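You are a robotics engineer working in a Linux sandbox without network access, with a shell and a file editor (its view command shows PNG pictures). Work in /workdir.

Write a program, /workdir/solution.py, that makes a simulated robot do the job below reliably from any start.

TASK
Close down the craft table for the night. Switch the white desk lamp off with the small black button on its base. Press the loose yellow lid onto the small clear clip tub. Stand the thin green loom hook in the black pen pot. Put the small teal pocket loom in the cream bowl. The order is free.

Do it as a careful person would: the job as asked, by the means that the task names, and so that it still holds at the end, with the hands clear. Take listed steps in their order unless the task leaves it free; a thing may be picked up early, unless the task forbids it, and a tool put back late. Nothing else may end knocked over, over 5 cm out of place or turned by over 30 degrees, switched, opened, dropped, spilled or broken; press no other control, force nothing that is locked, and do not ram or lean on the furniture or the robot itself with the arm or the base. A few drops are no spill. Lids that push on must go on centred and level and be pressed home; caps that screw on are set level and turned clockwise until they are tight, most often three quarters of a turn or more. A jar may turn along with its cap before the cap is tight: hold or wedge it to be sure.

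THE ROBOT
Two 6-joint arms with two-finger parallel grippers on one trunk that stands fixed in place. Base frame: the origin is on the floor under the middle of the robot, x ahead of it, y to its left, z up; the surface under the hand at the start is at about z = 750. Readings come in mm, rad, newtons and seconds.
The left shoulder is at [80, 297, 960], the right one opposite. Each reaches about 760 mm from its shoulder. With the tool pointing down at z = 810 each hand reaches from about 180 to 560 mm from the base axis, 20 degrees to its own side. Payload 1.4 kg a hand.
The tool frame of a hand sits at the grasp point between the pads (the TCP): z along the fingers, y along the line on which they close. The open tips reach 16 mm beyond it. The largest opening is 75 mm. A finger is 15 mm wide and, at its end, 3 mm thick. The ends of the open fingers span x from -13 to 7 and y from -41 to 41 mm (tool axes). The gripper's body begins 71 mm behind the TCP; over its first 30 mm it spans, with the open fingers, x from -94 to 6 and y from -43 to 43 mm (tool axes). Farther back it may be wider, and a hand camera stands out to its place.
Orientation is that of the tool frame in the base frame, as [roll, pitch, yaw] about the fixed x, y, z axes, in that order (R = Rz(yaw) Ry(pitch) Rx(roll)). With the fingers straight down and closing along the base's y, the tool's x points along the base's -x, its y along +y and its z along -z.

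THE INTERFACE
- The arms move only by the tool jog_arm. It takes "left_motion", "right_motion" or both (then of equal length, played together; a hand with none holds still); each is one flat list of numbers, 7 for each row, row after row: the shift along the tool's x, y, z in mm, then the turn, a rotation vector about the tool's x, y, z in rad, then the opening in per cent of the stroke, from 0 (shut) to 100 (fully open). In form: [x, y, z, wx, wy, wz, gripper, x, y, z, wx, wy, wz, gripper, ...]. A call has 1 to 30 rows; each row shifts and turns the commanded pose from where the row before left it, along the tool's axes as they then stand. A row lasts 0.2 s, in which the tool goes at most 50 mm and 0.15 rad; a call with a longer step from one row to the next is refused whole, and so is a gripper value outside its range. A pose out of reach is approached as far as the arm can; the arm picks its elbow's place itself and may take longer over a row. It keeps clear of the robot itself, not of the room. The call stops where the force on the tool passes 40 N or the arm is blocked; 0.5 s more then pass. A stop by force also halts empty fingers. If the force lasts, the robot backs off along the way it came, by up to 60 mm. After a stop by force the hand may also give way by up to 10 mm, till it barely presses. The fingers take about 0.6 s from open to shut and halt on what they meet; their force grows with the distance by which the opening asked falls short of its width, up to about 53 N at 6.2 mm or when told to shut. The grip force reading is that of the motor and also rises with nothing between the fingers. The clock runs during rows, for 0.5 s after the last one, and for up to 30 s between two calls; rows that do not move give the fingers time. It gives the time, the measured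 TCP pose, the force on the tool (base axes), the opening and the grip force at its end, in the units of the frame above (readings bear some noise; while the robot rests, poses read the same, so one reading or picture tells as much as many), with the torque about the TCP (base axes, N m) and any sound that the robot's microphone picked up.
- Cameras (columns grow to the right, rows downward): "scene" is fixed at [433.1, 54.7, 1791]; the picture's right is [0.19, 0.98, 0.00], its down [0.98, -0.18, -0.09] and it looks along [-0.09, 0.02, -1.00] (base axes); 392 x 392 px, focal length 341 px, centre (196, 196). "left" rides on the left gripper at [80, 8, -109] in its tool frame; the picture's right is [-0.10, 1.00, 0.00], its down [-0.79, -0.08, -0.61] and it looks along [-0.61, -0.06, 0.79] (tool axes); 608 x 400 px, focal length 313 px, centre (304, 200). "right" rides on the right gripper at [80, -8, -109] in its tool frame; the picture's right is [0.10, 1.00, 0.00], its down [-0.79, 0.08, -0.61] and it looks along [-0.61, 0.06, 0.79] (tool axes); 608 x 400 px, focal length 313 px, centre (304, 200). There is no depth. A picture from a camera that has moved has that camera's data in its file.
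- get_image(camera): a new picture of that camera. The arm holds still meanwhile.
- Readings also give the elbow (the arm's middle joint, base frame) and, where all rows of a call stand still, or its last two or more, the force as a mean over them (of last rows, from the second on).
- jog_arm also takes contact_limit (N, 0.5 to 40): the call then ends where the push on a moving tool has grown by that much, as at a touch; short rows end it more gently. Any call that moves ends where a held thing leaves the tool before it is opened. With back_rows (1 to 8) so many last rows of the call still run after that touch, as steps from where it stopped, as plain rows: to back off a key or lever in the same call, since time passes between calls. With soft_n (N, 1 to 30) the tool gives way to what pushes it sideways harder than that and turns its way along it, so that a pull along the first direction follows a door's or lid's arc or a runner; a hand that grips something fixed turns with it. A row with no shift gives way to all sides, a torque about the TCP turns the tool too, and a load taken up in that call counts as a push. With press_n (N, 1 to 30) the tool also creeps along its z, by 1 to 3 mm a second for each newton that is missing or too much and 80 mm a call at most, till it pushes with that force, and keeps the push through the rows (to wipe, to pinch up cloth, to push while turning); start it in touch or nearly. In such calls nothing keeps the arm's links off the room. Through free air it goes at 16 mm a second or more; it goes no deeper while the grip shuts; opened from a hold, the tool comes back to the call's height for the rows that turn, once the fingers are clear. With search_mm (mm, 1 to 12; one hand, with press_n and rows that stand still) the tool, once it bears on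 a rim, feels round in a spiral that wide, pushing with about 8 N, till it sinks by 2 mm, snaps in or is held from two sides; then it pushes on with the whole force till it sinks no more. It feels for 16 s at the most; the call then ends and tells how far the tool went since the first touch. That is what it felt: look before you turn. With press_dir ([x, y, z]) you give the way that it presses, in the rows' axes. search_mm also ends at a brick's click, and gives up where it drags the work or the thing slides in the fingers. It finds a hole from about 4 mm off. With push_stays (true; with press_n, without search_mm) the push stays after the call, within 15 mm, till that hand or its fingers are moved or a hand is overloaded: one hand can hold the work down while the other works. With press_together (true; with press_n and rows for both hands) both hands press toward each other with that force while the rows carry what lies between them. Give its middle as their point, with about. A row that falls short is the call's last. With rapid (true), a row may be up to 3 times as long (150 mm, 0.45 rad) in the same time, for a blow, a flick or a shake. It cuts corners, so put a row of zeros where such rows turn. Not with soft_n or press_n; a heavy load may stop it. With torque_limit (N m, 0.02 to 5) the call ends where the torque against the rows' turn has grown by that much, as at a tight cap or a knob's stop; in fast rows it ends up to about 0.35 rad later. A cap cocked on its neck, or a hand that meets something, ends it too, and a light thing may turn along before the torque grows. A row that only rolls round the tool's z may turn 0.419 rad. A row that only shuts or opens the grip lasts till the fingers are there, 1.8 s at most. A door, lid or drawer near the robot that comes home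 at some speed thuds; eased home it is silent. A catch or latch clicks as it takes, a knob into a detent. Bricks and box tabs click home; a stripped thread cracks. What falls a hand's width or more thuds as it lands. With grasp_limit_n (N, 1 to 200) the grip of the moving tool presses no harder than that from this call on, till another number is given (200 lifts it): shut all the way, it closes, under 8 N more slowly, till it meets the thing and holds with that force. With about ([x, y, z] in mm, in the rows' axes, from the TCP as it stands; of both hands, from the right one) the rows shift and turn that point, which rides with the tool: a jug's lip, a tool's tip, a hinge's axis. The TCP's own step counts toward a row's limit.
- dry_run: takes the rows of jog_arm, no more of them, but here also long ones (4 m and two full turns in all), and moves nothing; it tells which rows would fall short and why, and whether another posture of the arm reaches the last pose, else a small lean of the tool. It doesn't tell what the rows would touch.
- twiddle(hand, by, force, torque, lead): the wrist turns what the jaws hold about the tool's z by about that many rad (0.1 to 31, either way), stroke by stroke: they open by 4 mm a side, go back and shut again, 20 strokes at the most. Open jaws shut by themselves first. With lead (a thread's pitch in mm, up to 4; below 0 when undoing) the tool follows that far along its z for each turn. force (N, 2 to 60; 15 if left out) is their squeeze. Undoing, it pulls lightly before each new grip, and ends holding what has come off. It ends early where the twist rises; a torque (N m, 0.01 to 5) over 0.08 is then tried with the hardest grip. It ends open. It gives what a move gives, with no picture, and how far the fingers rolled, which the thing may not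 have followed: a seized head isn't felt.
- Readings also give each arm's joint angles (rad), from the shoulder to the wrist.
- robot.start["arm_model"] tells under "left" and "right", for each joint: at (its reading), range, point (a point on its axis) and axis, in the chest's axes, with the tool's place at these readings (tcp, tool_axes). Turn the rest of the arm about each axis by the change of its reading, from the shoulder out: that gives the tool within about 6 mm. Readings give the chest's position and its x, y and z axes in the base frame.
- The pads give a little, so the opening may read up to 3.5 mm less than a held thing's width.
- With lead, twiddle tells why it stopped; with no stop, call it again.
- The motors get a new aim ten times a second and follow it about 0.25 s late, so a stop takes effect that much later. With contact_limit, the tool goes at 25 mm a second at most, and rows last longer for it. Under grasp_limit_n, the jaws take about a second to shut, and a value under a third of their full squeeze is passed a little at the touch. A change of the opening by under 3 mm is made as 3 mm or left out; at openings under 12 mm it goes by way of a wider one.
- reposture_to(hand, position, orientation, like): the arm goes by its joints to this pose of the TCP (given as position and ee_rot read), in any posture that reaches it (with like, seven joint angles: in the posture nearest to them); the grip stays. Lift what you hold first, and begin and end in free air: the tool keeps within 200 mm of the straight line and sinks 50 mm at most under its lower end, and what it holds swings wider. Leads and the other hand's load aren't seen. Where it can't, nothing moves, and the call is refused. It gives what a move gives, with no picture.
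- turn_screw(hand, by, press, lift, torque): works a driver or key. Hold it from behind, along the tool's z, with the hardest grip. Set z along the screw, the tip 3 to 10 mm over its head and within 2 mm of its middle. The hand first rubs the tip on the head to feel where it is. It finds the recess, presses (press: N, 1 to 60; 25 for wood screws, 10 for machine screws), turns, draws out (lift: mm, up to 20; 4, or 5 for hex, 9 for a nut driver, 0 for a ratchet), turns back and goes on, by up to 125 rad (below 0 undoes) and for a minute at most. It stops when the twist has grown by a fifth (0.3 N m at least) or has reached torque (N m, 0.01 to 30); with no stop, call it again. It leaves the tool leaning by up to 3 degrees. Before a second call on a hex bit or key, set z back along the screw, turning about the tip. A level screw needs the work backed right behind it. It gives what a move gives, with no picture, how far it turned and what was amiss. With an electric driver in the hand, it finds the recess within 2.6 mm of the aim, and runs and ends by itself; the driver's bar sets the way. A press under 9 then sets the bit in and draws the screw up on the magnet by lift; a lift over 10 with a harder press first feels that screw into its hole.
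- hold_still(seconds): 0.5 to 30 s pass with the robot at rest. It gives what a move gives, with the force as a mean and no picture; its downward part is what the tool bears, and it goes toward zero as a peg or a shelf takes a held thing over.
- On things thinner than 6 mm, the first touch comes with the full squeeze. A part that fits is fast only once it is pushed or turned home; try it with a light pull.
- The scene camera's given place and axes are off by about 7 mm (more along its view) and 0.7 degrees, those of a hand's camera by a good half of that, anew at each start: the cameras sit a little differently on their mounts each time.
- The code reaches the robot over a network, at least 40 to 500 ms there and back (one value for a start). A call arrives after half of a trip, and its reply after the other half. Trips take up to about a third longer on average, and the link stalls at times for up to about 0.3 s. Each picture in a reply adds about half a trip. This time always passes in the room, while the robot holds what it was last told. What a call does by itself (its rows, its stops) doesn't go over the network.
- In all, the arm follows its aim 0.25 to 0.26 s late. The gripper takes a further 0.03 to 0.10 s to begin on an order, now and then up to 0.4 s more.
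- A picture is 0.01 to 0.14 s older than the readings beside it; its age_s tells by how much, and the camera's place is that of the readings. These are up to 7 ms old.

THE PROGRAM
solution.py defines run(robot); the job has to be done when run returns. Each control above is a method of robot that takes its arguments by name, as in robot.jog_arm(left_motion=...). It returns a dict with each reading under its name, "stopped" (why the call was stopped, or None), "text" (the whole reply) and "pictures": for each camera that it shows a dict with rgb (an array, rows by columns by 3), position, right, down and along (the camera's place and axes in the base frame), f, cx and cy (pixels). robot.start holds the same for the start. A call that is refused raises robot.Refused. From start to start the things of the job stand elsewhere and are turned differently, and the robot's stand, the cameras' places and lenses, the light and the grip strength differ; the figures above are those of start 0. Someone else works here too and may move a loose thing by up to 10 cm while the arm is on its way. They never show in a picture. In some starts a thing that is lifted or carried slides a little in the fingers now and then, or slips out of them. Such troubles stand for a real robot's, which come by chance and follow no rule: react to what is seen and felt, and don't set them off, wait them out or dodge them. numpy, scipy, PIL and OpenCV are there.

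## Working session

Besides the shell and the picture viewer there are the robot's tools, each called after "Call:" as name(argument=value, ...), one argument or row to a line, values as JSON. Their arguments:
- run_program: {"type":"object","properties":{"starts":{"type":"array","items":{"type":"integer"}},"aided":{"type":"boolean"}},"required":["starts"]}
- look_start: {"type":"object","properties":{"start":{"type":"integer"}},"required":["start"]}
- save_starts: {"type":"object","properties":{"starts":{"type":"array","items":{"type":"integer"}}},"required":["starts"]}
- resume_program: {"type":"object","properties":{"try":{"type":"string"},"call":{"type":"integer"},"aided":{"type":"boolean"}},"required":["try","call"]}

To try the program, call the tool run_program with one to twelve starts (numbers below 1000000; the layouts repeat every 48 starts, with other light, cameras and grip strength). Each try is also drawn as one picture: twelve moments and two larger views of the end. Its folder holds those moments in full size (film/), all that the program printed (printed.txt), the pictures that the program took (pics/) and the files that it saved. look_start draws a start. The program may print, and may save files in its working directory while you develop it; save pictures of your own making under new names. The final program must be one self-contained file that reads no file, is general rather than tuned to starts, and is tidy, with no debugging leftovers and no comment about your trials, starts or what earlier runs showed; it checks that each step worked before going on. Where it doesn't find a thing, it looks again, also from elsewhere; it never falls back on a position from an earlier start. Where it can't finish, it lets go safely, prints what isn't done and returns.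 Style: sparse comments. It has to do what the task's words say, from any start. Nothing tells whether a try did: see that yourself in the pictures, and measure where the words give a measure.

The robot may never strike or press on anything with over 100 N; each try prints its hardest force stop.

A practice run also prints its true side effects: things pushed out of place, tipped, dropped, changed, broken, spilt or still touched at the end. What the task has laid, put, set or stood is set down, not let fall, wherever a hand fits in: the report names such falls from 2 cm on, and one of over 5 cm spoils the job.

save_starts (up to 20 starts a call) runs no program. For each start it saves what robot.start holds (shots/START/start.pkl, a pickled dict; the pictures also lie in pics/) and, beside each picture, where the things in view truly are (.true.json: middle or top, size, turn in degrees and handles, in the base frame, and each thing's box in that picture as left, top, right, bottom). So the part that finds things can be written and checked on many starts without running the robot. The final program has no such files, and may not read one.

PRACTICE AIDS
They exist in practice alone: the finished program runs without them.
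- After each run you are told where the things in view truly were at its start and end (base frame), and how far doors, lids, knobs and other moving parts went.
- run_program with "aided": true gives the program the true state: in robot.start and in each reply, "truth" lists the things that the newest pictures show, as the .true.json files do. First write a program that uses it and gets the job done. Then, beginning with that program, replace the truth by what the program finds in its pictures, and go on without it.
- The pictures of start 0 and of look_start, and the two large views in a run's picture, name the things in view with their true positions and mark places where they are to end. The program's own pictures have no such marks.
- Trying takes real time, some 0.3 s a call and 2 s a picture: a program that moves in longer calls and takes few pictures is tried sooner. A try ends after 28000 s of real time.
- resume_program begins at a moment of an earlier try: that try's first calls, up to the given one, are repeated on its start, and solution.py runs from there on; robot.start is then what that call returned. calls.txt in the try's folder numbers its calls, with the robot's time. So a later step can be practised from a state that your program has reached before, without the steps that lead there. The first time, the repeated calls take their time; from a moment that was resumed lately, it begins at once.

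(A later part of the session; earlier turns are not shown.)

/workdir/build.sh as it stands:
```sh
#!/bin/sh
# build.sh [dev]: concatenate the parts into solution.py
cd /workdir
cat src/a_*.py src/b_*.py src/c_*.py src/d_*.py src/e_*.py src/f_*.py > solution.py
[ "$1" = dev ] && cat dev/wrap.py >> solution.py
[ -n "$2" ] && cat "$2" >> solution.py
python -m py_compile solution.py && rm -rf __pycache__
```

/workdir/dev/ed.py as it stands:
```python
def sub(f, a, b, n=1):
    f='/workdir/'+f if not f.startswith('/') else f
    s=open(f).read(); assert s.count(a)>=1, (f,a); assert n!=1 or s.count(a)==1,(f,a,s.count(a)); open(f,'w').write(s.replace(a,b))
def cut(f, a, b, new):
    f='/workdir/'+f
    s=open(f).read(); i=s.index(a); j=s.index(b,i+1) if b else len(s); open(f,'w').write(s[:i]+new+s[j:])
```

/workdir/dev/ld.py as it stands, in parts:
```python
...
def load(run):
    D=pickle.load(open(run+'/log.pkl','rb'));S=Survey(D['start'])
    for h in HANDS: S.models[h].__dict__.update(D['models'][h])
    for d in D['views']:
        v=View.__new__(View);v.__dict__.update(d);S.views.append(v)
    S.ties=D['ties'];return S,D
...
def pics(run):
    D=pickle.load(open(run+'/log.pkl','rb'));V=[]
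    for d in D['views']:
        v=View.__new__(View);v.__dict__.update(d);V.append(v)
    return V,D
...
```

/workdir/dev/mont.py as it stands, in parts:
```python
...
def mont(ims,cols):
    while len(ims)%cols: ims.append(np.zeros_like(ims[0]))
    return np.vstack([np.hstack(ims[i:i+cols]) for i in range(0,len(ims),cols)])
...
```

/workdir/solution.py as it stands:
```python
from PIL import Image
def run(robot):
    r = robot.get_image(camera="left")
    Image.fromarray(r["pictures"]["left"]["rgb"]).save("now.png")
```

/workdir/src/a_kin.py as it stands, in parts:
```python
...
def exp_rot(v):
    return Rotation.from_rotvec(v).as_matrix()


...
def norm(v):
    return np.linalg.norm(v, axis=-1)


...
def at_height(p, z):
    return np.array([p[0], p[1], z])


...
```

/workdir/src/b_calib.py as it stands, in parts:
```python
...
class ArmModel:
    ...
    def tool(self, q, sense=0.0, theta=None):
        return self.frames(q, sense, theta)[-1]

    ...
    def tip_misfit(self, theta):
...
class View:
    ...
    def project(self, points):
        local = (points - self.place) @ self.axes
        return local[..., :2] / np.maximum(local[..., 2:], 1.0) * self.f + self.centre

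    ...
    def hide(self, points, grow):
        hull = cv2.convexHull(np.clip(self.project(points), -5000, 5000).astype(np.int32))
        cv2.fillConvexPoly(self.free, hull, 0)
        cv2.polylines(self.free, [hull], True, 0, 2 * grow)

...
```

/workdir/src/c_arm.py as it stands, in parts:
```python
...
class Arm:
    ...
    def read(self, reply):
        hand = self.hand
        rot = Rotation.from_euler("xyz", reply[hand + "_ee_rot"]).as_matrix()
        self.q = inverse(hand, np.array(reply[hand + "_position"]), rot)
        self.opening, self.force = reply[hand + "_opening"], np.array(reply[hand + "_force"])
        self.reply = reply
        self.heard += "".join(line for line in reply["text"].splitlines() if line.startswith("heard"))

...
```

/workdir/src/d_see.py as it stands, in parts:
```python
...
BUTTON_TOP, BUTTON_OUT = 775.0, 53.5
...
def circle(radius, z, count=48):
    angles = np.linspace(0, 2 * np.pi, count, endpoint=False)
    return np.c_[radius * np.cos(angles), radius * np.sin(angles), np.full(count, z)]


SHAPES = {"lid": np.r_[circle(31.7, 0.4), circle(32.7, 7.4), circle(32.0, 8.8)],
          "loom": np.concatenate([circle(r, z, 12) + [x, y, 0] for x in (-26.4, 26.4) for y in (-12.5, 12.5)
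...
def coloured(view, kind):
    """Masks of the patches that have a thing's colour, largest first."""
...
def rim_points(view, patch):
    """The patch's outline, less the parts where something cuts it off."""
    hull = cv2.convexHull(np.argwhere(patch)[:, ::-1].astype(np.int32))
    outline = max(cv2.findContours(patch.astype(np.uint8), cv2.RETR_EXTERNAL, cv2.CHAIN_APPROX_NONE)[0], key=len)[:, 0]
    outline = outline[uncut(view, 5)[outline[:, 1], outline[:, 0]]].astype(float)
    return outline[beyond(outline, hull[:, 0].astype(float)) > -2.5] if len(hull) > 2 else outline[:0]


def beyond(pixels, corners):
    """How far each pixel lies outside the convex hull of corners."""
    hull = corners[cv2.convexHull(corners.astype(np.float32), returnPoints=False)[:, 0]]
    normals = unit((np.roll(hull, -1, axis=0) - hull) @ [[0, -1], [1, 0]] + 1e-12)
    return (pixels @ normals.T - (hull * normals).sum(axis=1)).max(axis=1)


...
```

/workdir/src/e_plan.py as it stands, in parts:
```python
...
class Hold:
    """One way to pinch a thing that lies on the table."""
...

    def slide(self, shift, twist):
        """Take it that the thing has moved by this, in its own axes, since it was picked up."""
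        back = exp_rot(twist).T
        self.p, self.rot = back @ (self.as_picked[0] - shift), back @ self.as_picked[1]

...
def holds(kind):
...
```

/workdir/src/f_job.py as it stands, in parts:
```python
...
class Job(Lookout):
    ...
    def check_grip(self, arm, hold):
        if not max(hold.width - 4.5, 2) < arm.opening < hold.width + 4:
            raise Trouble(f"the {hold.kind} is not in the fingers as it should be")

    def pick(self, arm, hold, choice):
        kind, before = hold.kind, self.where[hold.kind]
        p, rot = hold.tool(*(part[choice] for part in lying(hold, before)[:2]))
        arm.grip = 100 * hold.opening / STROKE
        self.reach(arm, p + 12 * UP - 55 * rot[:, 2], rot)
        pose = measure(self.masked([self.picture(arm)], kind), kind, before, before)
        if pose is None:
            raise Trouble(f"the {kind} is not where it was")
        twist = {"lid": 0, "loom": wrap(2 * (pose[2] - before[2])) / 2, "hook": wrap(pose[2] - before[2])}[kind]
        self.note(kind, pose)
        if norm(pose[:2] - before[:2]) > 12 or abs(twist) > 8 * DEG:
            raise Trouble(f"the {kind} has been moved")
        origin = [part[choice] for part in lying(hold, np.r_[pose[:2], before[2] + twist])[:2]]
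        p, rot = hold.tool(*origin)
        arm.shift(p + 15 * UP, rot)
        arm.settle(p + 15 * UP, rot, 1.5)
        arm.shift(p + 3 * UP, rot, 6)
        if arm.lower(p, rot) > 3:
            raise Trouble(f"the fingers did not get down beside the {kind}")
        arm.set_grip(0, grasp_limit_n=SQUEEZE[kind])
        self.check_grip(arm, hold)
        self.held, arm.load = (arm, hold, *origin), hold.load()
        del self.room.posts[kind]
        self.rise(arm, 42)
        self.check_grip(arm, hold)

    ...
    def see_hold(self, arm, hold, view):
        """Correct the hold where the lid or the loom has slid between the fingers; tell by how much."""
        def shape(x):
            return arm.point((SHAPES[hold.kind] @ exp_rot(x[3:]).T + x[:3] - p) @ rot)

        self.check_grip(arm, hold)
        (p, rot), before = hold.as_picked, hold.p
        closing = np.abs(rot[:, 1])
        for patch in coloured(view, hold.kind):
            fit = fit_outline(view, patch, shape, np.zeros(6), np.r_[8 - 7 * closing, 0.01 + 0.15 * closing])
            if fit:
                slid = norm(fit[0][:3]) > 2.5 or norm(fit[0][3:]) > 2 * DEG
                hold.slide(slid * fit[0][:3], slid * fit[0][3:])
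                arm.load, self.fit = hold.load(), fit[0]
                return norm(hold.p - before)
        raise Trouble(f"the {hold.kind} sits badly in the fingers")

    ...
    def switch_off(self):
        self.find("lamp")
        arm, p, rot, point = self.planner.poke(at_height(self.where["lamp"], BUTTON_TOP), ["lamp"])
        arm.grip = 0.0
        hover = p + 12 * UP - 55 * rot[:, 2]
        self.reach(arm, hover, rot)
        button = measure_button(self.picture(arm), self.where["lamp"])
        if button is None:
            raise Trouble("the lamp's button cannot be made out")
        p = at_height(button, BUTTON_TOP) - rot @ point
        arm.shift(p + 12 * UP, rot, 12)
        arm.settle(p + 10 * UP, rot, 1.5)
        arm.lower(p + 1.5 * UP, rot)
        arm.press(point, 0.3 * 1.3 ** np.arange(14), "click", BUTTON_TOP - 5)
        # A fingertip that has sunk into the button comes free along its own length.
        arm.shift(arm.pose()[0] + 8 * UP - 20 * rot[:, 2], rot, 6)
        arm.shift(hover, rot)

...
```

View /workdir/dev/m.png

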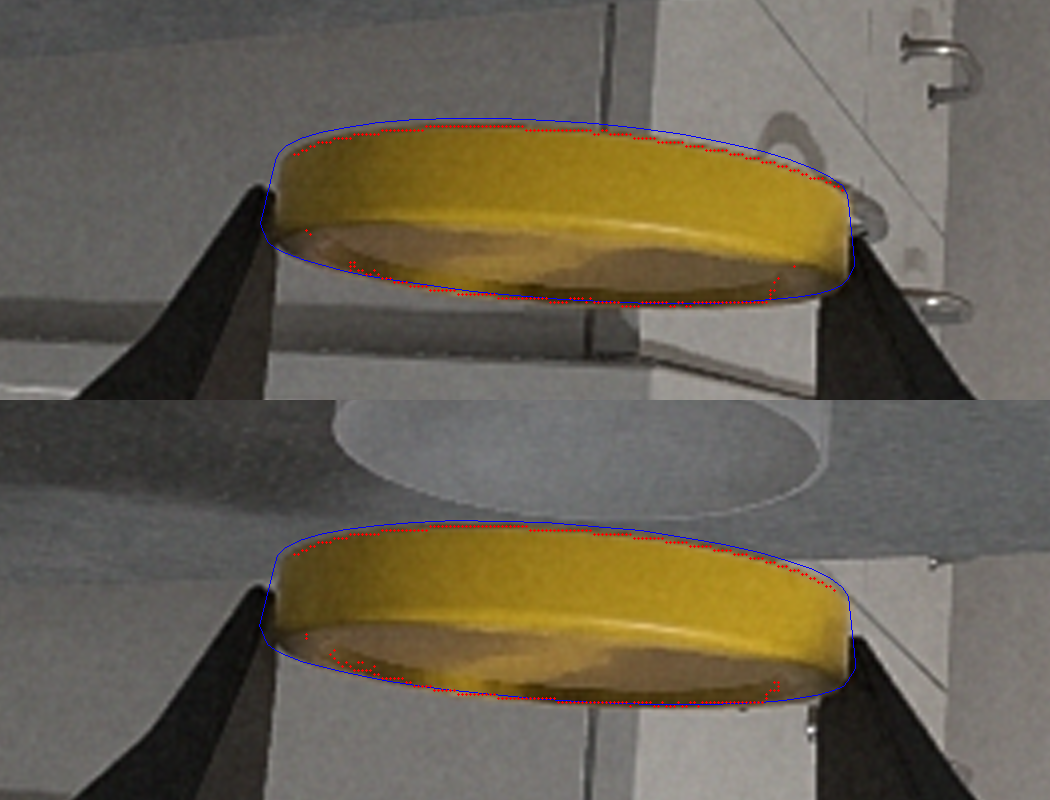

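```bash
cd /workdir; cat > dev/sh2.py <<'E'
exec(open('dev/ld.py').read())
import re
def fit2(view, patch, shape, guess, spread, bias):
    points = rim_points(view, patch)
    def misfit(x):
        return np.r_[beyond(points, view.project(shape(guess + x[1:] * spread))) - bias * x[0], x]
    fit = least_squares(misfit, np.zeros(len(guess) + 1), loss="soft_l1", f_scale=0.7, max_nfev=30)
    return guess + fit.x[1:] * spread, fit.x[0]*bias
for pre in sys.argv[1:]:
  for d in sorted(glob.glob('runs/'+pre+'*')):
    V,D=pics(d); L=open(d+'/log.txt').read().split('\n')
    for i,l in enumerate(L):
        if l.strip().startswith('pick('): pk=l
        if l.strip().startswith('see_hold') and 'Hold(lid' in l:
            k=int(L[i-1].split()[1]); v=V[k]
            nums=[float(x) for x in re.findall(r'\[([^\]]*)\]',pk)[0].split()]
            h=min(holds('lid'),key=lambda h:norm(h.p-nums)); p,rot=h.as_picked; closing=np.abs(rot[:,1])
            shape=lambda x: v.tool[0]+((SHAPES['lid'] @ exp_rot(x[3:]).T + x[:3] - p) @ rot)@v.tool[1].T
            out=[]
            for free,bias in (v.free,.2),(np.ones_like(v.free),.2),(np.ones_like(v.free),.6):
                v.free=free; patch=next(coloured(v,'lid'))
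                x,b=fit2(v,patch,shape,np.zeros(6),np.r_[8 - 7 * closing, 0.01 + 0.15 * closing],bias)
                out.append('%5.1f %4.1f %4.1f p%4.1f b%4.1f'%(*x[:3],np.degrees(x[4]),b))
            print(d[5:].ljust(12),'t%3.0f'%np.degrees(np.arctan2(rot[0,2],-rot[2,2])),' | '.join(out))
E
python dev/sh2.py 013 015
```

```text
013_start1   t 20   0.1 -0.6  0.3 p 0.4 b 0.0 |  -0.0 -0.9  0.4 p 0.4 b-0.0 |  -0.3 -0.8  0.6 p 0.3 b-0.2
013_start1   t 20   1.0 -0.6 -0.2 p 0.0 b 0.0 |   0.2 -0.8  0.5 p 0.4 b-0.0 |  -0.2 -0.8  0.8 p 0.3 b-0.3
013_start10  t 36   0.8  0.3  0.0 p 0.2 b-0.0 |   0.3  0.3  0.2 p 0.3 b-0.0 |   0.1  0.3  0.3 p 0.3 b-0.2
013_start10  t 36   0.8  0.3  0.1 p 0.4 b-0.0 |  -0.2  0.3  0.5 p 0.6 b-0.1 |  -2.0  0.5  1.3 p 0.0 b-1.2
013_start3   t 20   0.6 -0.4 -0.5 p 0.5 b 0.0 |   0.8 -0.5 -0.7 p 0.4 b 0.0 |   1.0 -0.5 -0.8 p 0.4 b 0.1
013_start3   t 20   0.3 -0.4  0.1 p 0.8 b 0.0 |   0.7 -0.4 -0.2 p 0.6 b 0.0 |   0.8 -0.5 -0.4 p 0.6 b 0.1
013_start4   t 20   0.9 -1.1 -1.6 p 0.1 b 0.0 |   1.0 -1.1 -1.6 p 0.1 b 0.0 |   1.2 -1.1 -1.8 p 0.2 b 0.2
013_start4   t 20   1.1 -0.6 -1.1 p 0.5 b 0.0 |   1.1 -0.6 -1.1 p 0.5 b 0.0 |   1.3 -0.7 -1.3 p 0.6 b 0.2
013_start5   t 20  -0.6  0.0 -0.2 p 0.7 b 0.0 |  -0.6 -0.2 -0.2 p 0.7 b 0.0 |  -0.4 -0.2 -0.4 p 0.8 b 0.2
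013_start5   t 20  -0.3 -0.3 -0.2 p 0.8 b-0.0 |  -0.3 -0.4 -0.2 p 0.8 b-0.0 |  -0.3 -0.4 -0.2 p 0.8 b-0.1
013_start6   t 20  -1.2  0.8 -0.9 p 1.4 b 0.0 |  -1.2  0.7 -0.9 p 1.3 b 0.0 |  -1.1  0.7 -1.0 p 1.4 b 0.1
013_start6   t 20  -1.0  0.8 -1.0 p 1.5 b 0.0 |  -0.5  0.6 -1.4 p 1.2 b 0.0 |  -0.2  0.6 -1.7 p 1.3 b 0.2
013_start8   t 36   1.3  0.1 -1.3 p 0.3 b-0.0 |  -0.3  0.2 -0.5 p 0.7 b-0.0 |  -1.1  0.1 -0.1 p 0.4 b-0.5
013_start8   t 36   0.7  0.0 -5.3 p 1.0 b-0.0 |   0.5  0.0 -5.2 p 1.0 b-0.0 |   0.1 -0.0 -5.0 p 0.9 b-0.3
013_start9   t  0   0.3  0.1 -1.5 p-0.8 b 0.0 |  -1.4 -0.2  1.6 p 2.2 b 0.0 |  -1.2 -0.2  1.4 p 2.3 b 0.2
013_start9   t  0   0.5  0.1 -1.4 p-0.8 b 0.0 |  -2.7 -0.8  5.1 p 4.1 b-0.0 |  -2.8 -0.7  5.3 p 4.1 b-0.1
015_start11  t 20  -0.0 -0.0  0.3 p-0.6 b 0.0 |  -2.7 -0.3  2.9 p 0.6 b-0.1 |  -4.1 -0.2  4.1 p 0.3 b-0.9
015_start11  t 20   0.1 -0.0  0.5 p-0.4 b 0.0 |  -3.9 -0.7  4.5 p 1.0 b-0.1 |  -8.0 -0.3  8.0 p-0.0 b-2.8
015_start12  t 20   0.9 -0.1 -0.2 p 0.6 b 0.0 |   1.4 -0.1 -0.7 p 0.3 b 0.0 |   1.9 -0.1 -1.1 p 0.5 b 0.4
015_start12  t 20   0.0  0.1  0.2 p 1.3 b 0.0 |   1.2  0.0 -0.7 p 0.6 b 0.0 |   2.0 -0.0 -1.3 p 0.8 b 0.5
015_start17  t 20   0.9  0.5 -0.9 p 1.1 b 0.0 |   0.5  0.6 -0.6 p 1.3 b-0.0 |   0.2  0.6 -0.3 p 1.2 b-0.3
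015_start17  t 20   0.6  0.7 -0.6 p 1.6 b 0.0 |   0.4  0.7 -0.4 p 1.7 b-0.0 |   0.3  0.7 -0.4 p 1.7 b-0.0
015_start18  t-16   0.5  0.3 -2.7 p-0.5 b-0.0 |   0.3  0.2 -2.2 p 0.5 b-0.0 |   0.3  0.2 -2.1 p 0.5 b-0.0
015_start18  t-16   0.2  0.4 -1.3 p 2.3 b-0.0 |   0.2  0.3 -1.3 p 2.4 b-0.0 |   0.2  0.3 -1.2 p 2.4 b-0.0
015_start19  t 36  -2.2  0.2 -3.8 p 1.0 b-0.0 |  -2.2  0.1 -3.8 p 1.0 b-0.0 |  -2.3  0.1 -3.8 p 1.0 b-0.1
015_start19  t 36  -2.4  0.4 -3.8 p 1.3 b-0.0 |  -2.7  0.2 -3.6 p 1.4 b-0.0 |  -2.7  0.2 -3.6 p 1.4 b-0.0
015_start7   t 47   5.1  0.7 -0.5 p-0.1 b-0.1 |   3.7  0.9 -0.3 p 0.0 b-0.1 |   1.9  0.7  0.1 p-0.6 b-1.0
015_start7   t 47   6.9  0.9 -1.1 p-0.4 b-0.1 |   3.0  0.7 -0.3 p-0.3 b-0.6 |  -1.1  0.3  0.6 p-1.6 b-2.8
015_start7   t 47   7.3  1.1  0.3 p-9.1 b-0.0 |   5.0  0.9  0.8 p-8.7 b-0.1 |   0.7  0.6  1.8 p-9.9 b-2.4
015_start7   t 42   5.0  0.5 -0.9 p-0.3 b-0.1 |   1.9  0.2  0.0 p 0.0 b-0.4 |  -4.0 -0.3  2.0 p-1.8 b-3.7
015_start7   t 42   3.6  0.3 -0.7 p 0.1 b-0.0 |   2.2  0.2 -0.2 p 0.3 b-0.1 |  -0.5 -0.0  0.7 p-0.5 b-1.6
```

```bash
cd /workdir; cat > dev/sh3.py <<'E'
exec(open('dev/ld.py').read())
import re
ims=[]
for arg in sys.argv[1:]:
    d,n=arg.split(':'); d='runs/'+d; V,D=pics(d); L=open(d+'/log.txt').read().split('\n'); c=0
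    for i,l in enumerate(L):
        if l.strip().startswith('pick('): pk=l
        if l.strip().startswith('see_hold') and 'Hold(lid' in l:
            c+=1
            if c-1!=int(n): continue
            v=V[int(L[i-1].split()[1])]; v.free=np.ones_like(v.free)
            nums=[float(x) for x in re.findall(r'\[([^\]]*)\]',pk)[0].split()]
            h=min(holds('lid'),key=lambda h:norm(h.p-nums)); p,rot=h.as_picked
            pts=v.tool[0]+((SHAPES['lid']-p)@rot)@v.tool[1].T
            im=cv2.resize(v.rgb[...,::-1],None,fx=3,fy=3,interpolation=cv2.INTER_CUBIC)
            hull=cv2.convexHull(((v.project(pts)+.5)*3).astype(np.int32)); cv2.polylines(im,[hull],True,(255,0,0),1)
            for x,y in rim_points(v,next(coloured(v,'lid'))): cv2.circle(im,(int(x*3+1),int(y*3+1)),1,(0,0,255),-1)
            c0=(v.project(pts).mean(0)*3).astype(int)
            ims.append(im[c0[1]-190:c0[1]+190,c0[0]-290:c0[0]+290])
cv2.imwrite('dev/m.png',mont(ims,2))
E
python dev/sh3.py 015_start11:1 013_start9:1 015_start7:3 013_start10:1
```

```text
(no output)
```

View /workdir/dev/m.png

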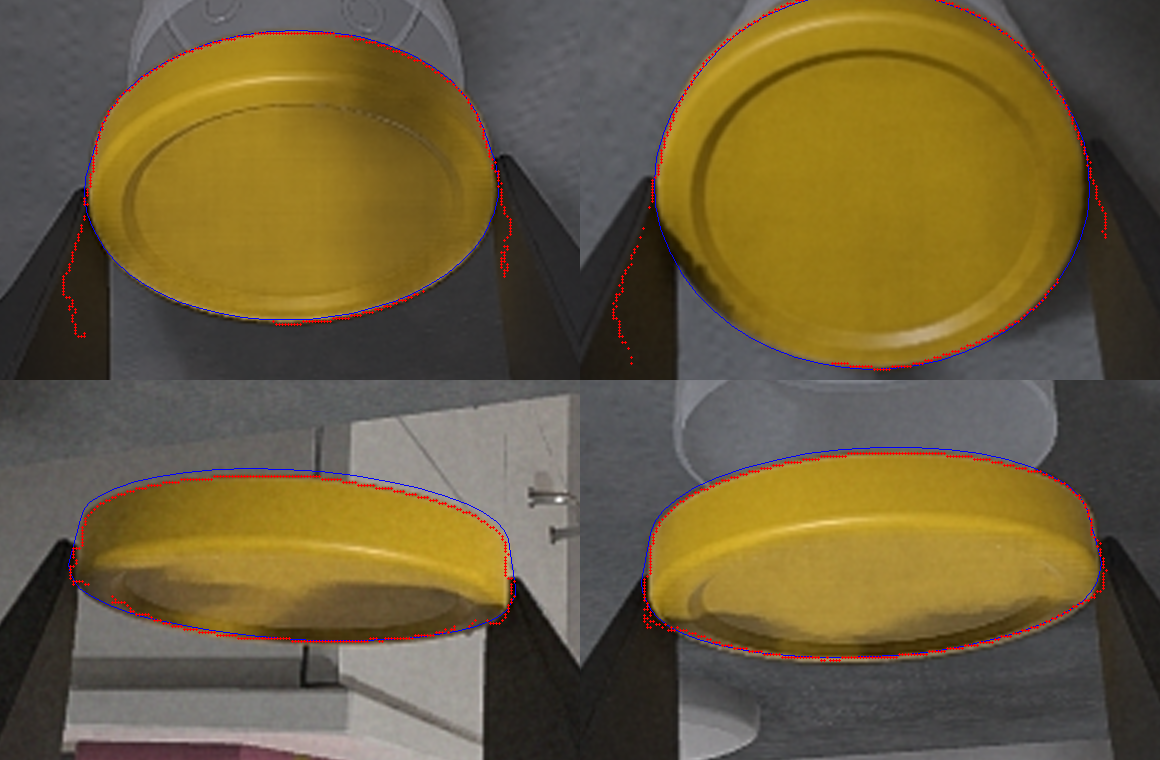

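```bash
cd /workdir; cat > dev/sh4.py <<'E'
exec(open('dev/ld.py').read())
import re
data=[]
for pre in '012','013','014','015':
  for d in sorted(glob.glob('runs/'+pre+'*')):
    try: V,D=pics(d)
    except: continue
    L=open(d+'/log.txt').read().split('\n'); n=0
    for i,l in enumerate(L):
        if l.strip().startswith('pick('): pk=l; n+=1
        if l.strip().startswith('see_hold') and 'Hold(lid' in l:
            v=V[int(L[i-1].split()[1])]
            nums=[float(x) for x in re.findall(r'\[([^\]]*)\]',pk)[0].split()]
            h=min(holds('lid'),key=lambda h:norm(h.p-nums))
            v.free=np.ones_like(v.free)
            for s in 1,-1: v.hide(v.tool[0]+((FINGER+[0,v.opening/2,0])*[1,s,1])@v.tool[1].T,1)
            pts=rim_points(v,next(coloured(v,'lid')))
            data.append((d,n,v,h,pts[::2]))
def shp(s): return np.r_[circle(s[0], s[1]), circle(s[2], s[3]), circle(s[4], s[5])]
s0=np.array([31.7,.4,32.7,7.4,32,8.8])
def res(s,x,e):
    d,n,v,h,pts=e; p,rot=h.as_picked
    return beyond(pts,v.project(v.tool[0]+((shp(s) @ exp_rot(x[3:]).T + x[:3] - p) @ rot)@v.tool[1].T))
sp=np.array([1,1,1,.015,.015,1e-4])
def inner(s,e,sp=sp): return least_squares(lambda x:np.r_[res(s,x*sp,e),x],np.zeros(6),loss='soft_l1',f_scale=.7,max_nfev=20)
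wide=np.array([8,1,8,.01,.16,.01])
use=[e for k,e in enumerate(data) if not(('start19' in e[0]) or 'start18' in e[0] or ('013_start8' in e[0]) or ('start7' in e[0] and data[k-2][:2]==e[:2]))]
s=s0.copy()
X=[inner(s,e).x for e in use]
def allres(z): 
    s=s0+z[:6]; return np.concatenate([res(s,z[6+6*k:12+6*k]*sp,e) for k,e in enumerate(use)]+[z[:6]/1.5,z[6:]])
from scipy.sparse import lil_matrix
m=len(allres(np.zeros(6+6*len(use)))); S=lil_matrix((m,6+6*len(use))); S[:,:6]=1; r=0
for k,e in enumerate(use): S[r:r+len(e[4]),6+6*k:12+6*k]=1; r+=len(e[4])
for j in range(6+6*len(use)): S[r+j,j]=1
f=least_squares(allres,np.r_[np.zeros(6),np.concatenate(X)],jac_sparsity=S,loss='soft_l1',f_scale=.7,max_nfev=40)
s=s0+f.x[:6]; np.set_printoptions(precision=2); print(s,f.cost)
for e in data:
    print(e[0][5:].ljust(12),'t%3.0f'%np.degrees(np.arctan2(e[3].rot[0,2],-e[3].rot[2,2])),*['| %5.1f %4.1f %4.1f p%4.1f c%4.0f'%(*(g.x*wide)[:3],np.degrees(g.x[4]*.16),g.cost) for g in (inner(s0,e,wide),inner(s,e,wide))])
E
OPENBLAS_NUM_THREADS=1 python dev/sh4.py
```

```text
[31.78  0.96 31.99  7.81 31.2   8.84] 313.0816863671082
013_start1   t 20 |   0.8 -0.7 -0.3 p-0.0 c  13 |  -0.1 -0.6  0.5 p-0.6 c  11
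013_start1   t 20 |   1.3 -0.7 -0.5 p-0.2 c  11 |   0.4 -0.6  0.3 p-0.7 c   8
013_start10  t 36 |   0.7  0.3  0.0 p 0.3 c  10 |  -0.1  0.4  0.2 p-0.3 c   8
013_start10  t 36 |   0.9  0.3  0.0 p 0.4 c  10 |   0.2  0.4  0.2 p-0.2 c   7
013_start3   t 20 |   0.9 -0.4 -0.8 p 0.3 c  10 |   0.1 -0.3  0.0 p-0.2 c  10
013_start3   t 20 |   0.6 -0.4 -0.2 p 0.6 c  15 |  -0.1 -0.3  0.6 p 0.0 c  12
013_start4   t 20 |   1.1 -1.1 -1.7 p-0.0 c  19 |   0.4 -1.0 -1.0 p-0.6 c  15
013_start4   t 20 |   1.2 -0.6 -1.2 p 0.4 c  14 |   0.5 -0.5 -0.5 p-0.1 c   9
013_start5   t 20 |  -0.4 -0.0 -0.4 p 0.5 c  14 |  -1.2  0.1  0.4 p 0.0 c  12
013_start5   t 20 |  -0.0 -0.3 -0.5 p 0.6 c  13 |  -0.8 -0.3  0.3 p 0.1 c  14
013_start6   t 20 |  -0.9  0.8 -1.2 p 1.1 c  22 |  -1.8  0.8 -0.4 p 0.7 c  19
013_start6   t 20 |  -0.8  0.8 -1.2 p 1.4 c  21 |  -1.7  0.9 -0.4 p 0.9 c  18
013_start8   t 36 |   1.0  0.0 -1.2 p 0.4 c  23 |   0.4 -0.1 -1.1 p-0.3 c  21
013_start8   t 36 |   1.1  0.0 -5.5 p 0.9 c  26 |   0.0 -0.0 -5.1 p 0.4 c  23
013_start9   t  0 |   0.3  0.1 -1.6 p-0.9 c  12 |  -0.5  0.1  0.2 p-0.7 c   8
013_start9   t  0 |   0.6  0.1 -1.5 p-1.0 c  14 |  -0.3  0.1  0.3 p-0.8 c  10
015_start11  t 20 |   0.3 -0.1  0.1 p-0.8 c   7 |  -0.4 -0.0  0.8 p-1.4 c   8
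015_start11  t 20 |   0.3  0.0  0.3 p-0.5 c   7 |  -0.5  0.1  1.0 p-1.1 c   7
015_start12  t 20 |   1.1 -0.1 -0.4 p 0.5 c  11 |   0.4 -0.0  0.2 p-0.1 c  12
015_start12  t 20 |   0.4  0.0 -0.1 p 1.0 c  14 |  -0.4  0.1  0.6 p 0.5 c   9
015_start17  t 20 |   0.9  0.5 -1.0 p 1.1 c  15 |   0.3  0.6 -0.3 p 0.5 c  14
015_start17  t 20 |   0.9  0.7 -0.8 p 1.4 c  16 |   0.2  0.8 -0.2 p 0.8 c  15
015_start18  t-16 |   0.5  0.3 -2.7 p-0.4 c  13 |  -0.4  0.2  0.3 p 1.3 c  16
015_start18  t-16 |   0.2  0.4 -1.4 p 2.3 c   7 |  -0.5  0.3  1.8 p 4.6 c  16
015_start19  t 36 |  -1.9  0.2 -4.0 p 0.9 c  28 |  -2.9  0.2 -3.5 p 0.4 c  23
015_start19  t 36 |  -2.3  0.3 -3.8 p 1.2 c  30 |  -3.2  0.2 -3.4 p 0.7 c  25
015_start7   t 47 |   4.7  0.9 -0.5 p-0.0 c  24 |   4.1  0.9 -0.6 p-0.5 c  20
015_start7   t 47 |   5.1  0.8 -0.8 p-0.0 c  19 |   4.3  0.8 -0.9 p-0.6 c  15
015_start7   t 47 |   6.7  1.0  0.4 p-9.0 c  30 |   5.9  0.9  0.5 p-9.5 c  22
015_start7   t 42 |   4.7  0.6 -0.8 p-0.2 c  22 |   3.8  0.5 -0.7 p-0.7 c  16
015_start7   t 42 |   4.3  0.5 -0.9 p 0.0 c  30 |   3.2  0.4 -0.7 p-0.5 c  23
```

```bash
cd /workdir; python - <<'E'
exec(open('dev/ld.py').read())
for d in sorted(glob.glob('runs/01[35]*')):
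    S,D=load(d)
    print(d,*[(len(m.tips),m.tip_misfit(m.theta),m.theta[20:23]) for m in S.models.values()])
V,D=pics('runs/015_start7')
ims=[]
for k in 20,22:
    v=V[k]; im=cv2.resize((255*(v.rgb[...,::-1]/255.)**.7).astype(np.uint8),None,fx=3,fy=3,interpolation=cv2.INTER_CUBIC)
    for s in 1,-1:
        t=v.tool[0]+v.tool[1]@((FINGER_TIP+[0,(v.opening-75)/2,0])*[1,s,1]); cv2.circle(im,tuple(((v.project(t)+.5)*3).astype(int).tolist()),2,(0,0,255),-1)
    if k==20:
        for pose in [666.87,-170.66],:
            hull=cv2.convexHull(((v.project(SHAPES['lid']+[*pose,750])+.5)*3).astype(np.int32)); cv2.polylines(im,[hull],True,(255,0,0),1)
        print([t for t in v.truth if t['name']=='lid'])
    ims.append(im[150:650,500:1350])
cv2.imwrite('dev/m.png',np.vstack(ims))
E
```

```text
runs/013_start1 (2, array([0.1, 1. , 0.3, 0.5]), array([ 6.5,  3.1, -5. ])) (2, array([ 0.4,  0.2, -0.4, -0. ]), array([ 0.7, -5.5,  1.9]))
runs/013_start10 (2, array([ 0.3, -0.1,  0.1, -0.4]), array([3. , 3.1, 9.6])) (2, array([-0.3,  0. , -0.1,  0.1]), array([-0.8, -0.9, -1.4]))
runs/013_start3 (2, array([-0.6,  0.2,  0.8, -0.4]), array([-2.7,  0.7,  2.4])) (2, array([ 1. , -0.2, -1.5, -0.1]), array([-2.2, -0.4,  4.5]))
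runs/013_start4 (2, array([ 0.1,  0.5, -0.4,  1.1]), array([-6.8, -2.5,  4.2])) (2, array([-0.1,  0.1,  0. , -0.2]), array([-4.9, -1.9, -0.5]))
runs/013_start5 (2, array([-0.2,  0. ,  0. ,  0. ]), array([-3. , -1.3,  5.8])) (2, array([ 0.1,  0. , -0.2,  0.2]), array([ 3.1,  2.6, -4.6]))
runs/013_start6 (2, array([-0.5, -0. ,  0.1, -0.2]), array([1.8, 0.7, 1.5])) (2, array([ 0.5,  0.5, -1.3,  0.6]), array([-2.9, -1.5, -1.1]))
runs/013_start8 (2, array([ 0. , -0.1,  0.1,  0. ]), array([-1.5,  1.5,  4.6])) (2, array([ 0.6,  0.1,  1.1, -1.2]), array([ 2. ,  1.4, -3.5]))
runs/013_start9 (2, array([-0.2, -0.1,  0.2, -0.1]), array([1.2, 0.1, 2.2])) (2, array([ 0.2, -0.2, -0.3,  0.1]), array([-7.9, -0.9,  3.9]))
runs/015_start11 (2, array([-0.9,  0.4, -0. ,  1. ]), array([ 4.8,  1.5, -5.3])) (2, array([-0.2, -0.1, -0.2,  0.1]), array([-0.3, -1.5, -7.4]))
runs/015_start12 (2, array([-0.7, -0.5,  0. ,  0.3]), array([2.2, 5.3, 5.2])) (2, array([ 0.5,  0.8,  0.2, -0.6]), array([ 3. , -1.7, -6.7]))
runs/015_start17 (2, array([-0.6, -0.3,  0.1, -0. ]), array([0.1, 0.2, 2.7])) (2, array([ 0.4,  0.1, -0.1, -0.4]), array([0.2, 3.8, 3.1]))
runs/015_start18 (2, array([-0.2, -0.4,  0. ,  0.4]), array([-1.4,  1.8,  3.8])) (2, array([ 0.2,  0.1, -0. , -0.4]), array([-1. , -1.4,  0.3]))
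runs/015_start19 (2, array([-0.5, -0.3,  0.2,  0.3]), array([-5.6, -5.8,  2.1])) (2, array([-0.3,  0.4,  0.4, -0. ]), array([-7.9, -2. ,  7.1]))
runs/015_start7 (2, array([-0.1, -0.1, -0.2, -0.1]), array([ 2.3, -1.8, -0.2])) (2, array([-0.2, -0.1,  0.4, -0.1]), array([ 3.7, -3.9,  3.9]))
[{'name': 'lid', 'centre': [665.0, -170.0, 755.0], 'size': [66.0, 66.0, 10.0], 'yaw': -135.0, 'tilt': 0, 'foot_top_z': [750.0, 759.0]}]
```

View /workdir/dev/m.png

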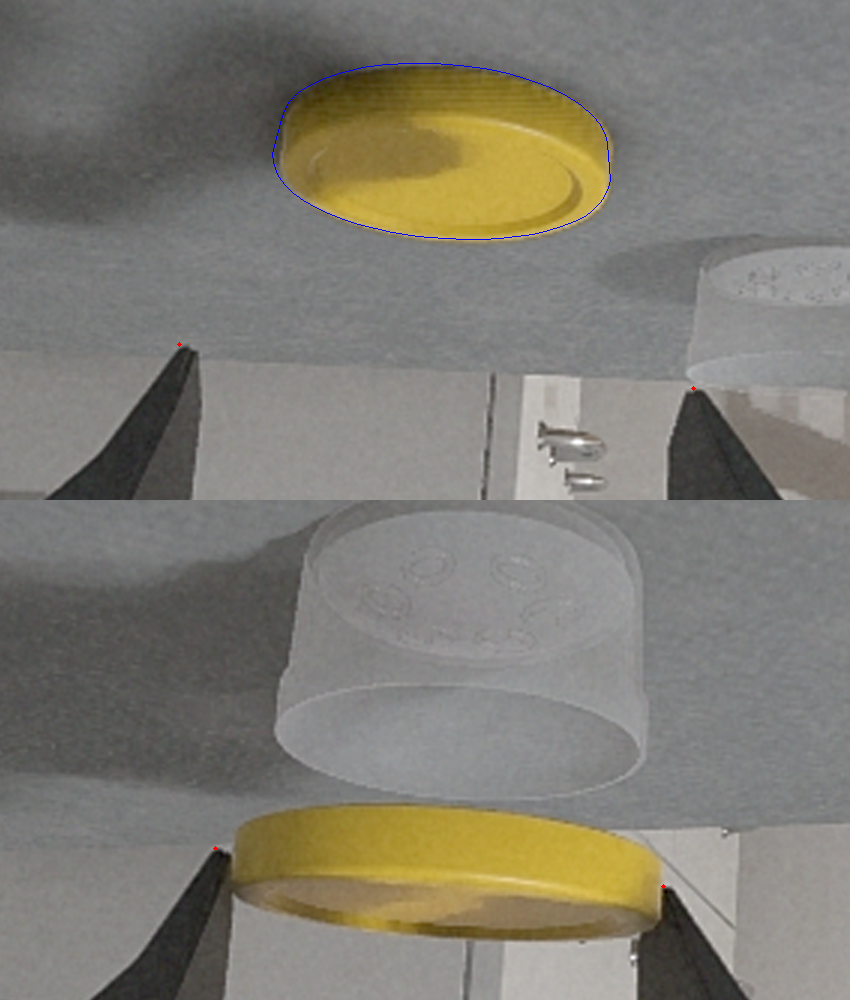

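```bash
cd /workdir; grep -n -A62 "^stow_loom" runs/015_start12/log.txt | cut -c1-170 | grep -v "pic \|=> \[view\|inspect\|look(" | sed -n 8,75p
```

```text
310-   => True 8.4s
311- fetch(loom) #145
312-  find(loom) #145
315-     mv#146 r t262 [394.6  37.7 844.4] F [5.5 4.9 0.4] o75.1 g0 lag [  2  26 -38  24   3   6]
318-    measure([view], loom, [388.49  34.36]) #147
319-     => [388.57  34.81  -0.05] 0.0s
320-    => True 4.7s
321-  fetch(loom, arr(24, 3)) #147
322-   => [left, Hold(loom [ 0.  0. 16.] tilt 0), 4, [[310. -70. 750.], R(z=[0. 0. 1.])]] 4.0s
323-  pick(left, Hold(loom [ 0.  0. 16.] tilt 0), 4) #147
324-   mv#148 r t272 [ 249.9 -359.3  985.1] F [2.  0.4 1.3] o75.1 g0 lag [-13  -6  -2   3  -3 -16]
325-   mv#149 l t276 [425.6 114.8 889.6] F [ 2.  -1.8  0.8] o75.1 g0 lag [ 9 15 -8 -5  6 -4]
326-   mv#150 l t278 [387.5  37.7 829.9] F [-2.7  2.5  1.2] o75.1 g0 lag [  7  17 -14   4  -6  -6]
328-   measure([view], loom, [388.57  34.81  -0.05], [388.57  34.81  -0.05]) #151
329-    => [388.29  34.77  -0.05] 0.0s
330-   mv#152 l t281 [389.5  33.4 783.4] F [-0.3  0.7  1.9] o75.1 g0 lag [  7  25 -16  10  -4  -2]
331-   settle(left, [388.29  34.77 781.  ], R(z=[ 0.  0. -1.]), 1.50) #152
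332-    mv#153 l t282 [387.5  34.6 780.2] F [-4.2  3.4  0.9] o75.1 g0 lag [  5  18 -18   6   5   1]
333-   mv#154 l t283 [389.1  32.9 770.7] F [-2.5  2.5  2.3] o75.1 g0 lag [  3  13  10 -11   6 -12]
334-   lower(left, [388.29  34.77 766.  ], R(z=[ 0.  0. -1.])) #154
335-    mv#155 l t284 [389.4  34.7 768.1] F [ 4.  -3.1 -2. ] o75.1 g0 lag [  0 -15   9  -6   5  -4]
336-    mv#156 l t285 [387.3  34.7 766. ] F [ 2.5 -1.6  2.1] o74.8 g0 lag [ 1 16  0  0  6  6]
337-    => 0.00 1.4s
338-   set_grip(left, 0) #156
339-    mv#157 l t286 [387.4  35.8 766.3] F [ 0.4 -0.6  3.1] o66.4 g25 lag [ 3 16  2 -5  3  1]
340-   TROUBLE the loom is not in the fingers as it should be
341-  TROUBLE the loom is not in the fingers as it should be
342- TROUBLE the loom is not in the fingers as it should be
343-recover() #157
344- set_grip(left, 76.40) #157
345-  mv#158 l t287 [387.4  35.8 766.2] F [-0.9  1.4  2. ] o74.8 g0 lag [ 3 16  2 -4  3  1]
346- mv#159 l t288 [387.4  37.  820.2] F [-0.1 -1.1 -1.8] o75.1 g0 lag [  0 -10 -16   9   2  -6]
347-loom_is_stowed() #159
349-  mv#160 l t291 [405.4 -75.3 924.5] F [-6.   7.2 -2. ] o75.1 g0 lag [  6  18 -15   7   4  -7]
352- measure([view], bowl, [ 417.42 -106.46    0.  ]) #161
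353-  => [ 417.06 -106.39    0.  ] 0.1s
354- => False 4.1s
355:stow_loom() #161
356- find(bowl) #161
359-    mv#162 l t293 [404.3 -75.4 921.7] F [-4.2  5.4 -2. ] o75.1 g0 lag [ 6  1 -5  4  6 -8]
362-   measure([view], bowl, [ 417.42 -106.46]) #163
363-    => [ 417.08 -106.59    0.  ] 0.1s
364-   => True 4.9s
365- fetch(loom) #163
366-  find(loom) #163
369-     mv#164 l t299 [389.   24.5 858.4] F [ 3.9 -4.2  0.9] o75.1 g0 lag [-2 -6 -4  2 -2  4]
372-    measure([view], loom, [388.29  34.77]) #165
373-     => [387.52  34.21  -0.03] 0.0s
374-    => True 6.5s
375-  fetch(loom, arr(24, 3)) #165
376-   => [left, Hold(loom [ 0.   1.8 17.5] tilt 16), 1, [[310. -70. 750.], R(z=[0. 0. 1.])]] 3.0s
377-  pick(left, Hold(loom [ 0.   1.8 17.5] tilt 16), 1) #165
378-   mv#166 l t307 [389.1  19.6 831. ] F [-3.4  3.9  0.1] o75.1 g0 lag [  8  18 -14   9   8  -5]
380-   measure([view], loom, [387.52  34.21  -0.03], [387.52  34.21  -0.03]) #167
381-    => [387.67  34.29  -0.03] 0.0s
382-   mv#168 l t309 [385.6  29.8 783.3] F [-5.4  4.6  1.5] o75.1 g0 lag [-4 21 -7  6  6 -5]
383-   settle(left, [387.62  32.52 782.46], R(z=[ 0.01  0.28 -0.96]), 1.50) #168
384-    mv#169 l t310 [387.   33.7 781.7] F [-4.7  3.5  1. ] o75.1 g0 lag [ -3  18 -14   6  -3  -2]
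385-   mv#170 l t312 [387.3  33.9 769.7] F [ 0.9 -0.1  1.4] o75.1 g0 lag [ 2 18 -8  0  3  4]
386-   lower(left, [387.62  32.52 767.46], R(z=[ 0.01  0.28 -0.96])) #170
387-    mv#171 l t312 [389.3  31.9 768.9] F [-4.2  5.7  0.9] o75.1 g0 lag [  5  22 -20   5   9  -5]
388-    mv#172 l t314 [388.6  33.1 768.7] F [-5.3  6.9  1.2] o75.1 g0 lag [  6  22 -14   6   6  -5]
389-    mv#173 l t314 [387.7  32.7 767. ] F [-2.   3.3  2.9] o74.8 g0 lag [ 6 18  2 -5 -5 -4]
390-    => -0.42 1.9s
391-   set_grip(left, 0) #173
392-    mv#174 l t316 [387.3  32.6 767.2] F [ 2.6 -3.1  3. ] o61.2 g25 lag [ 4 21 -4 -2 -6 -1]
393-   mv#175 l t317 [387.2  32.8 806.5] F [-2.2  2.  -2.7] o61.2 g25 lag [  4 -10 -17  12  -1   0]
394-  set_down(left, Hold(loom [ 0.   1.8 17.5] tilt 16), [310. -70. 750.], R(z=[0. 0. 1.])) #175
```

```bash
cd /workdir; python - <<'E'
exec(open('dev/ed.py').read())
sub('src/d_see.py','np.r_[circle(31.7, 0.4), circle(32.7, 7.4), circle(32.0, 8.8)]','np.r_[circle(31.8, 0.9), circle(32.1, 7.7), circle(31.3, 8.8)]')
sub('src/e_plan.py','''    def slide(self, shift, twist):''','''    def shut_at(self, tool, p, rot):
        """Note where the tool stood as it shut on a thing at this pose; the fingers centre it between them."""
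        miss, closing = (tool - p) @ rot - self.p, self.rot[:, 1]
        self.p = self.p + miss - (miss @ closing) * closing
        self.as_picked = self.p, self.rot

    def slide(self, shift, twist):''')
sub('src/f_job.py','''        self.check_grip(arm, hold)
        self.held, arm.load''','''        self.check_grip(arm, hold)
        hold.shut_at(arm.pose()[0], *origin)
        self.held, arm.load''')
sub('src/f_job.py','''                slid = norm(fit[0][:3]) > 2.5 or norm(fit[0][3:]) > 2 * DEG
''','''                slid = norm(view.project(shape(fit[0])) - view.project(shape(np.zeros(6)))).max() > 5
''')
sub('src/f_job.py','''        p = at_height(button, BUTTON_TOP) - rot @ point
''','''        # The soft wrist draws the tip back a little as it presses.
        p = at_height(button + 2.5 * rot[:, 2], BUTTON_TOP) - rot @ point
''')
sub('src/f_job.py','"click", BUTTON_TOP - 5)','"click", BUTTON_TOP - 8)')
sub('src/f_job.py','''                arm.load, self.fit = hold.load(), fit[0]''','''                arm.load, self.fit = hold.load(), (fit[0][:3], np.degrees(fit[0][4]), norm(view.project(shape(fit[0])) - view.project(shape(np.zeros(6)))).max())''')
E
./build.sh dev
```

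```text
(no output)
```

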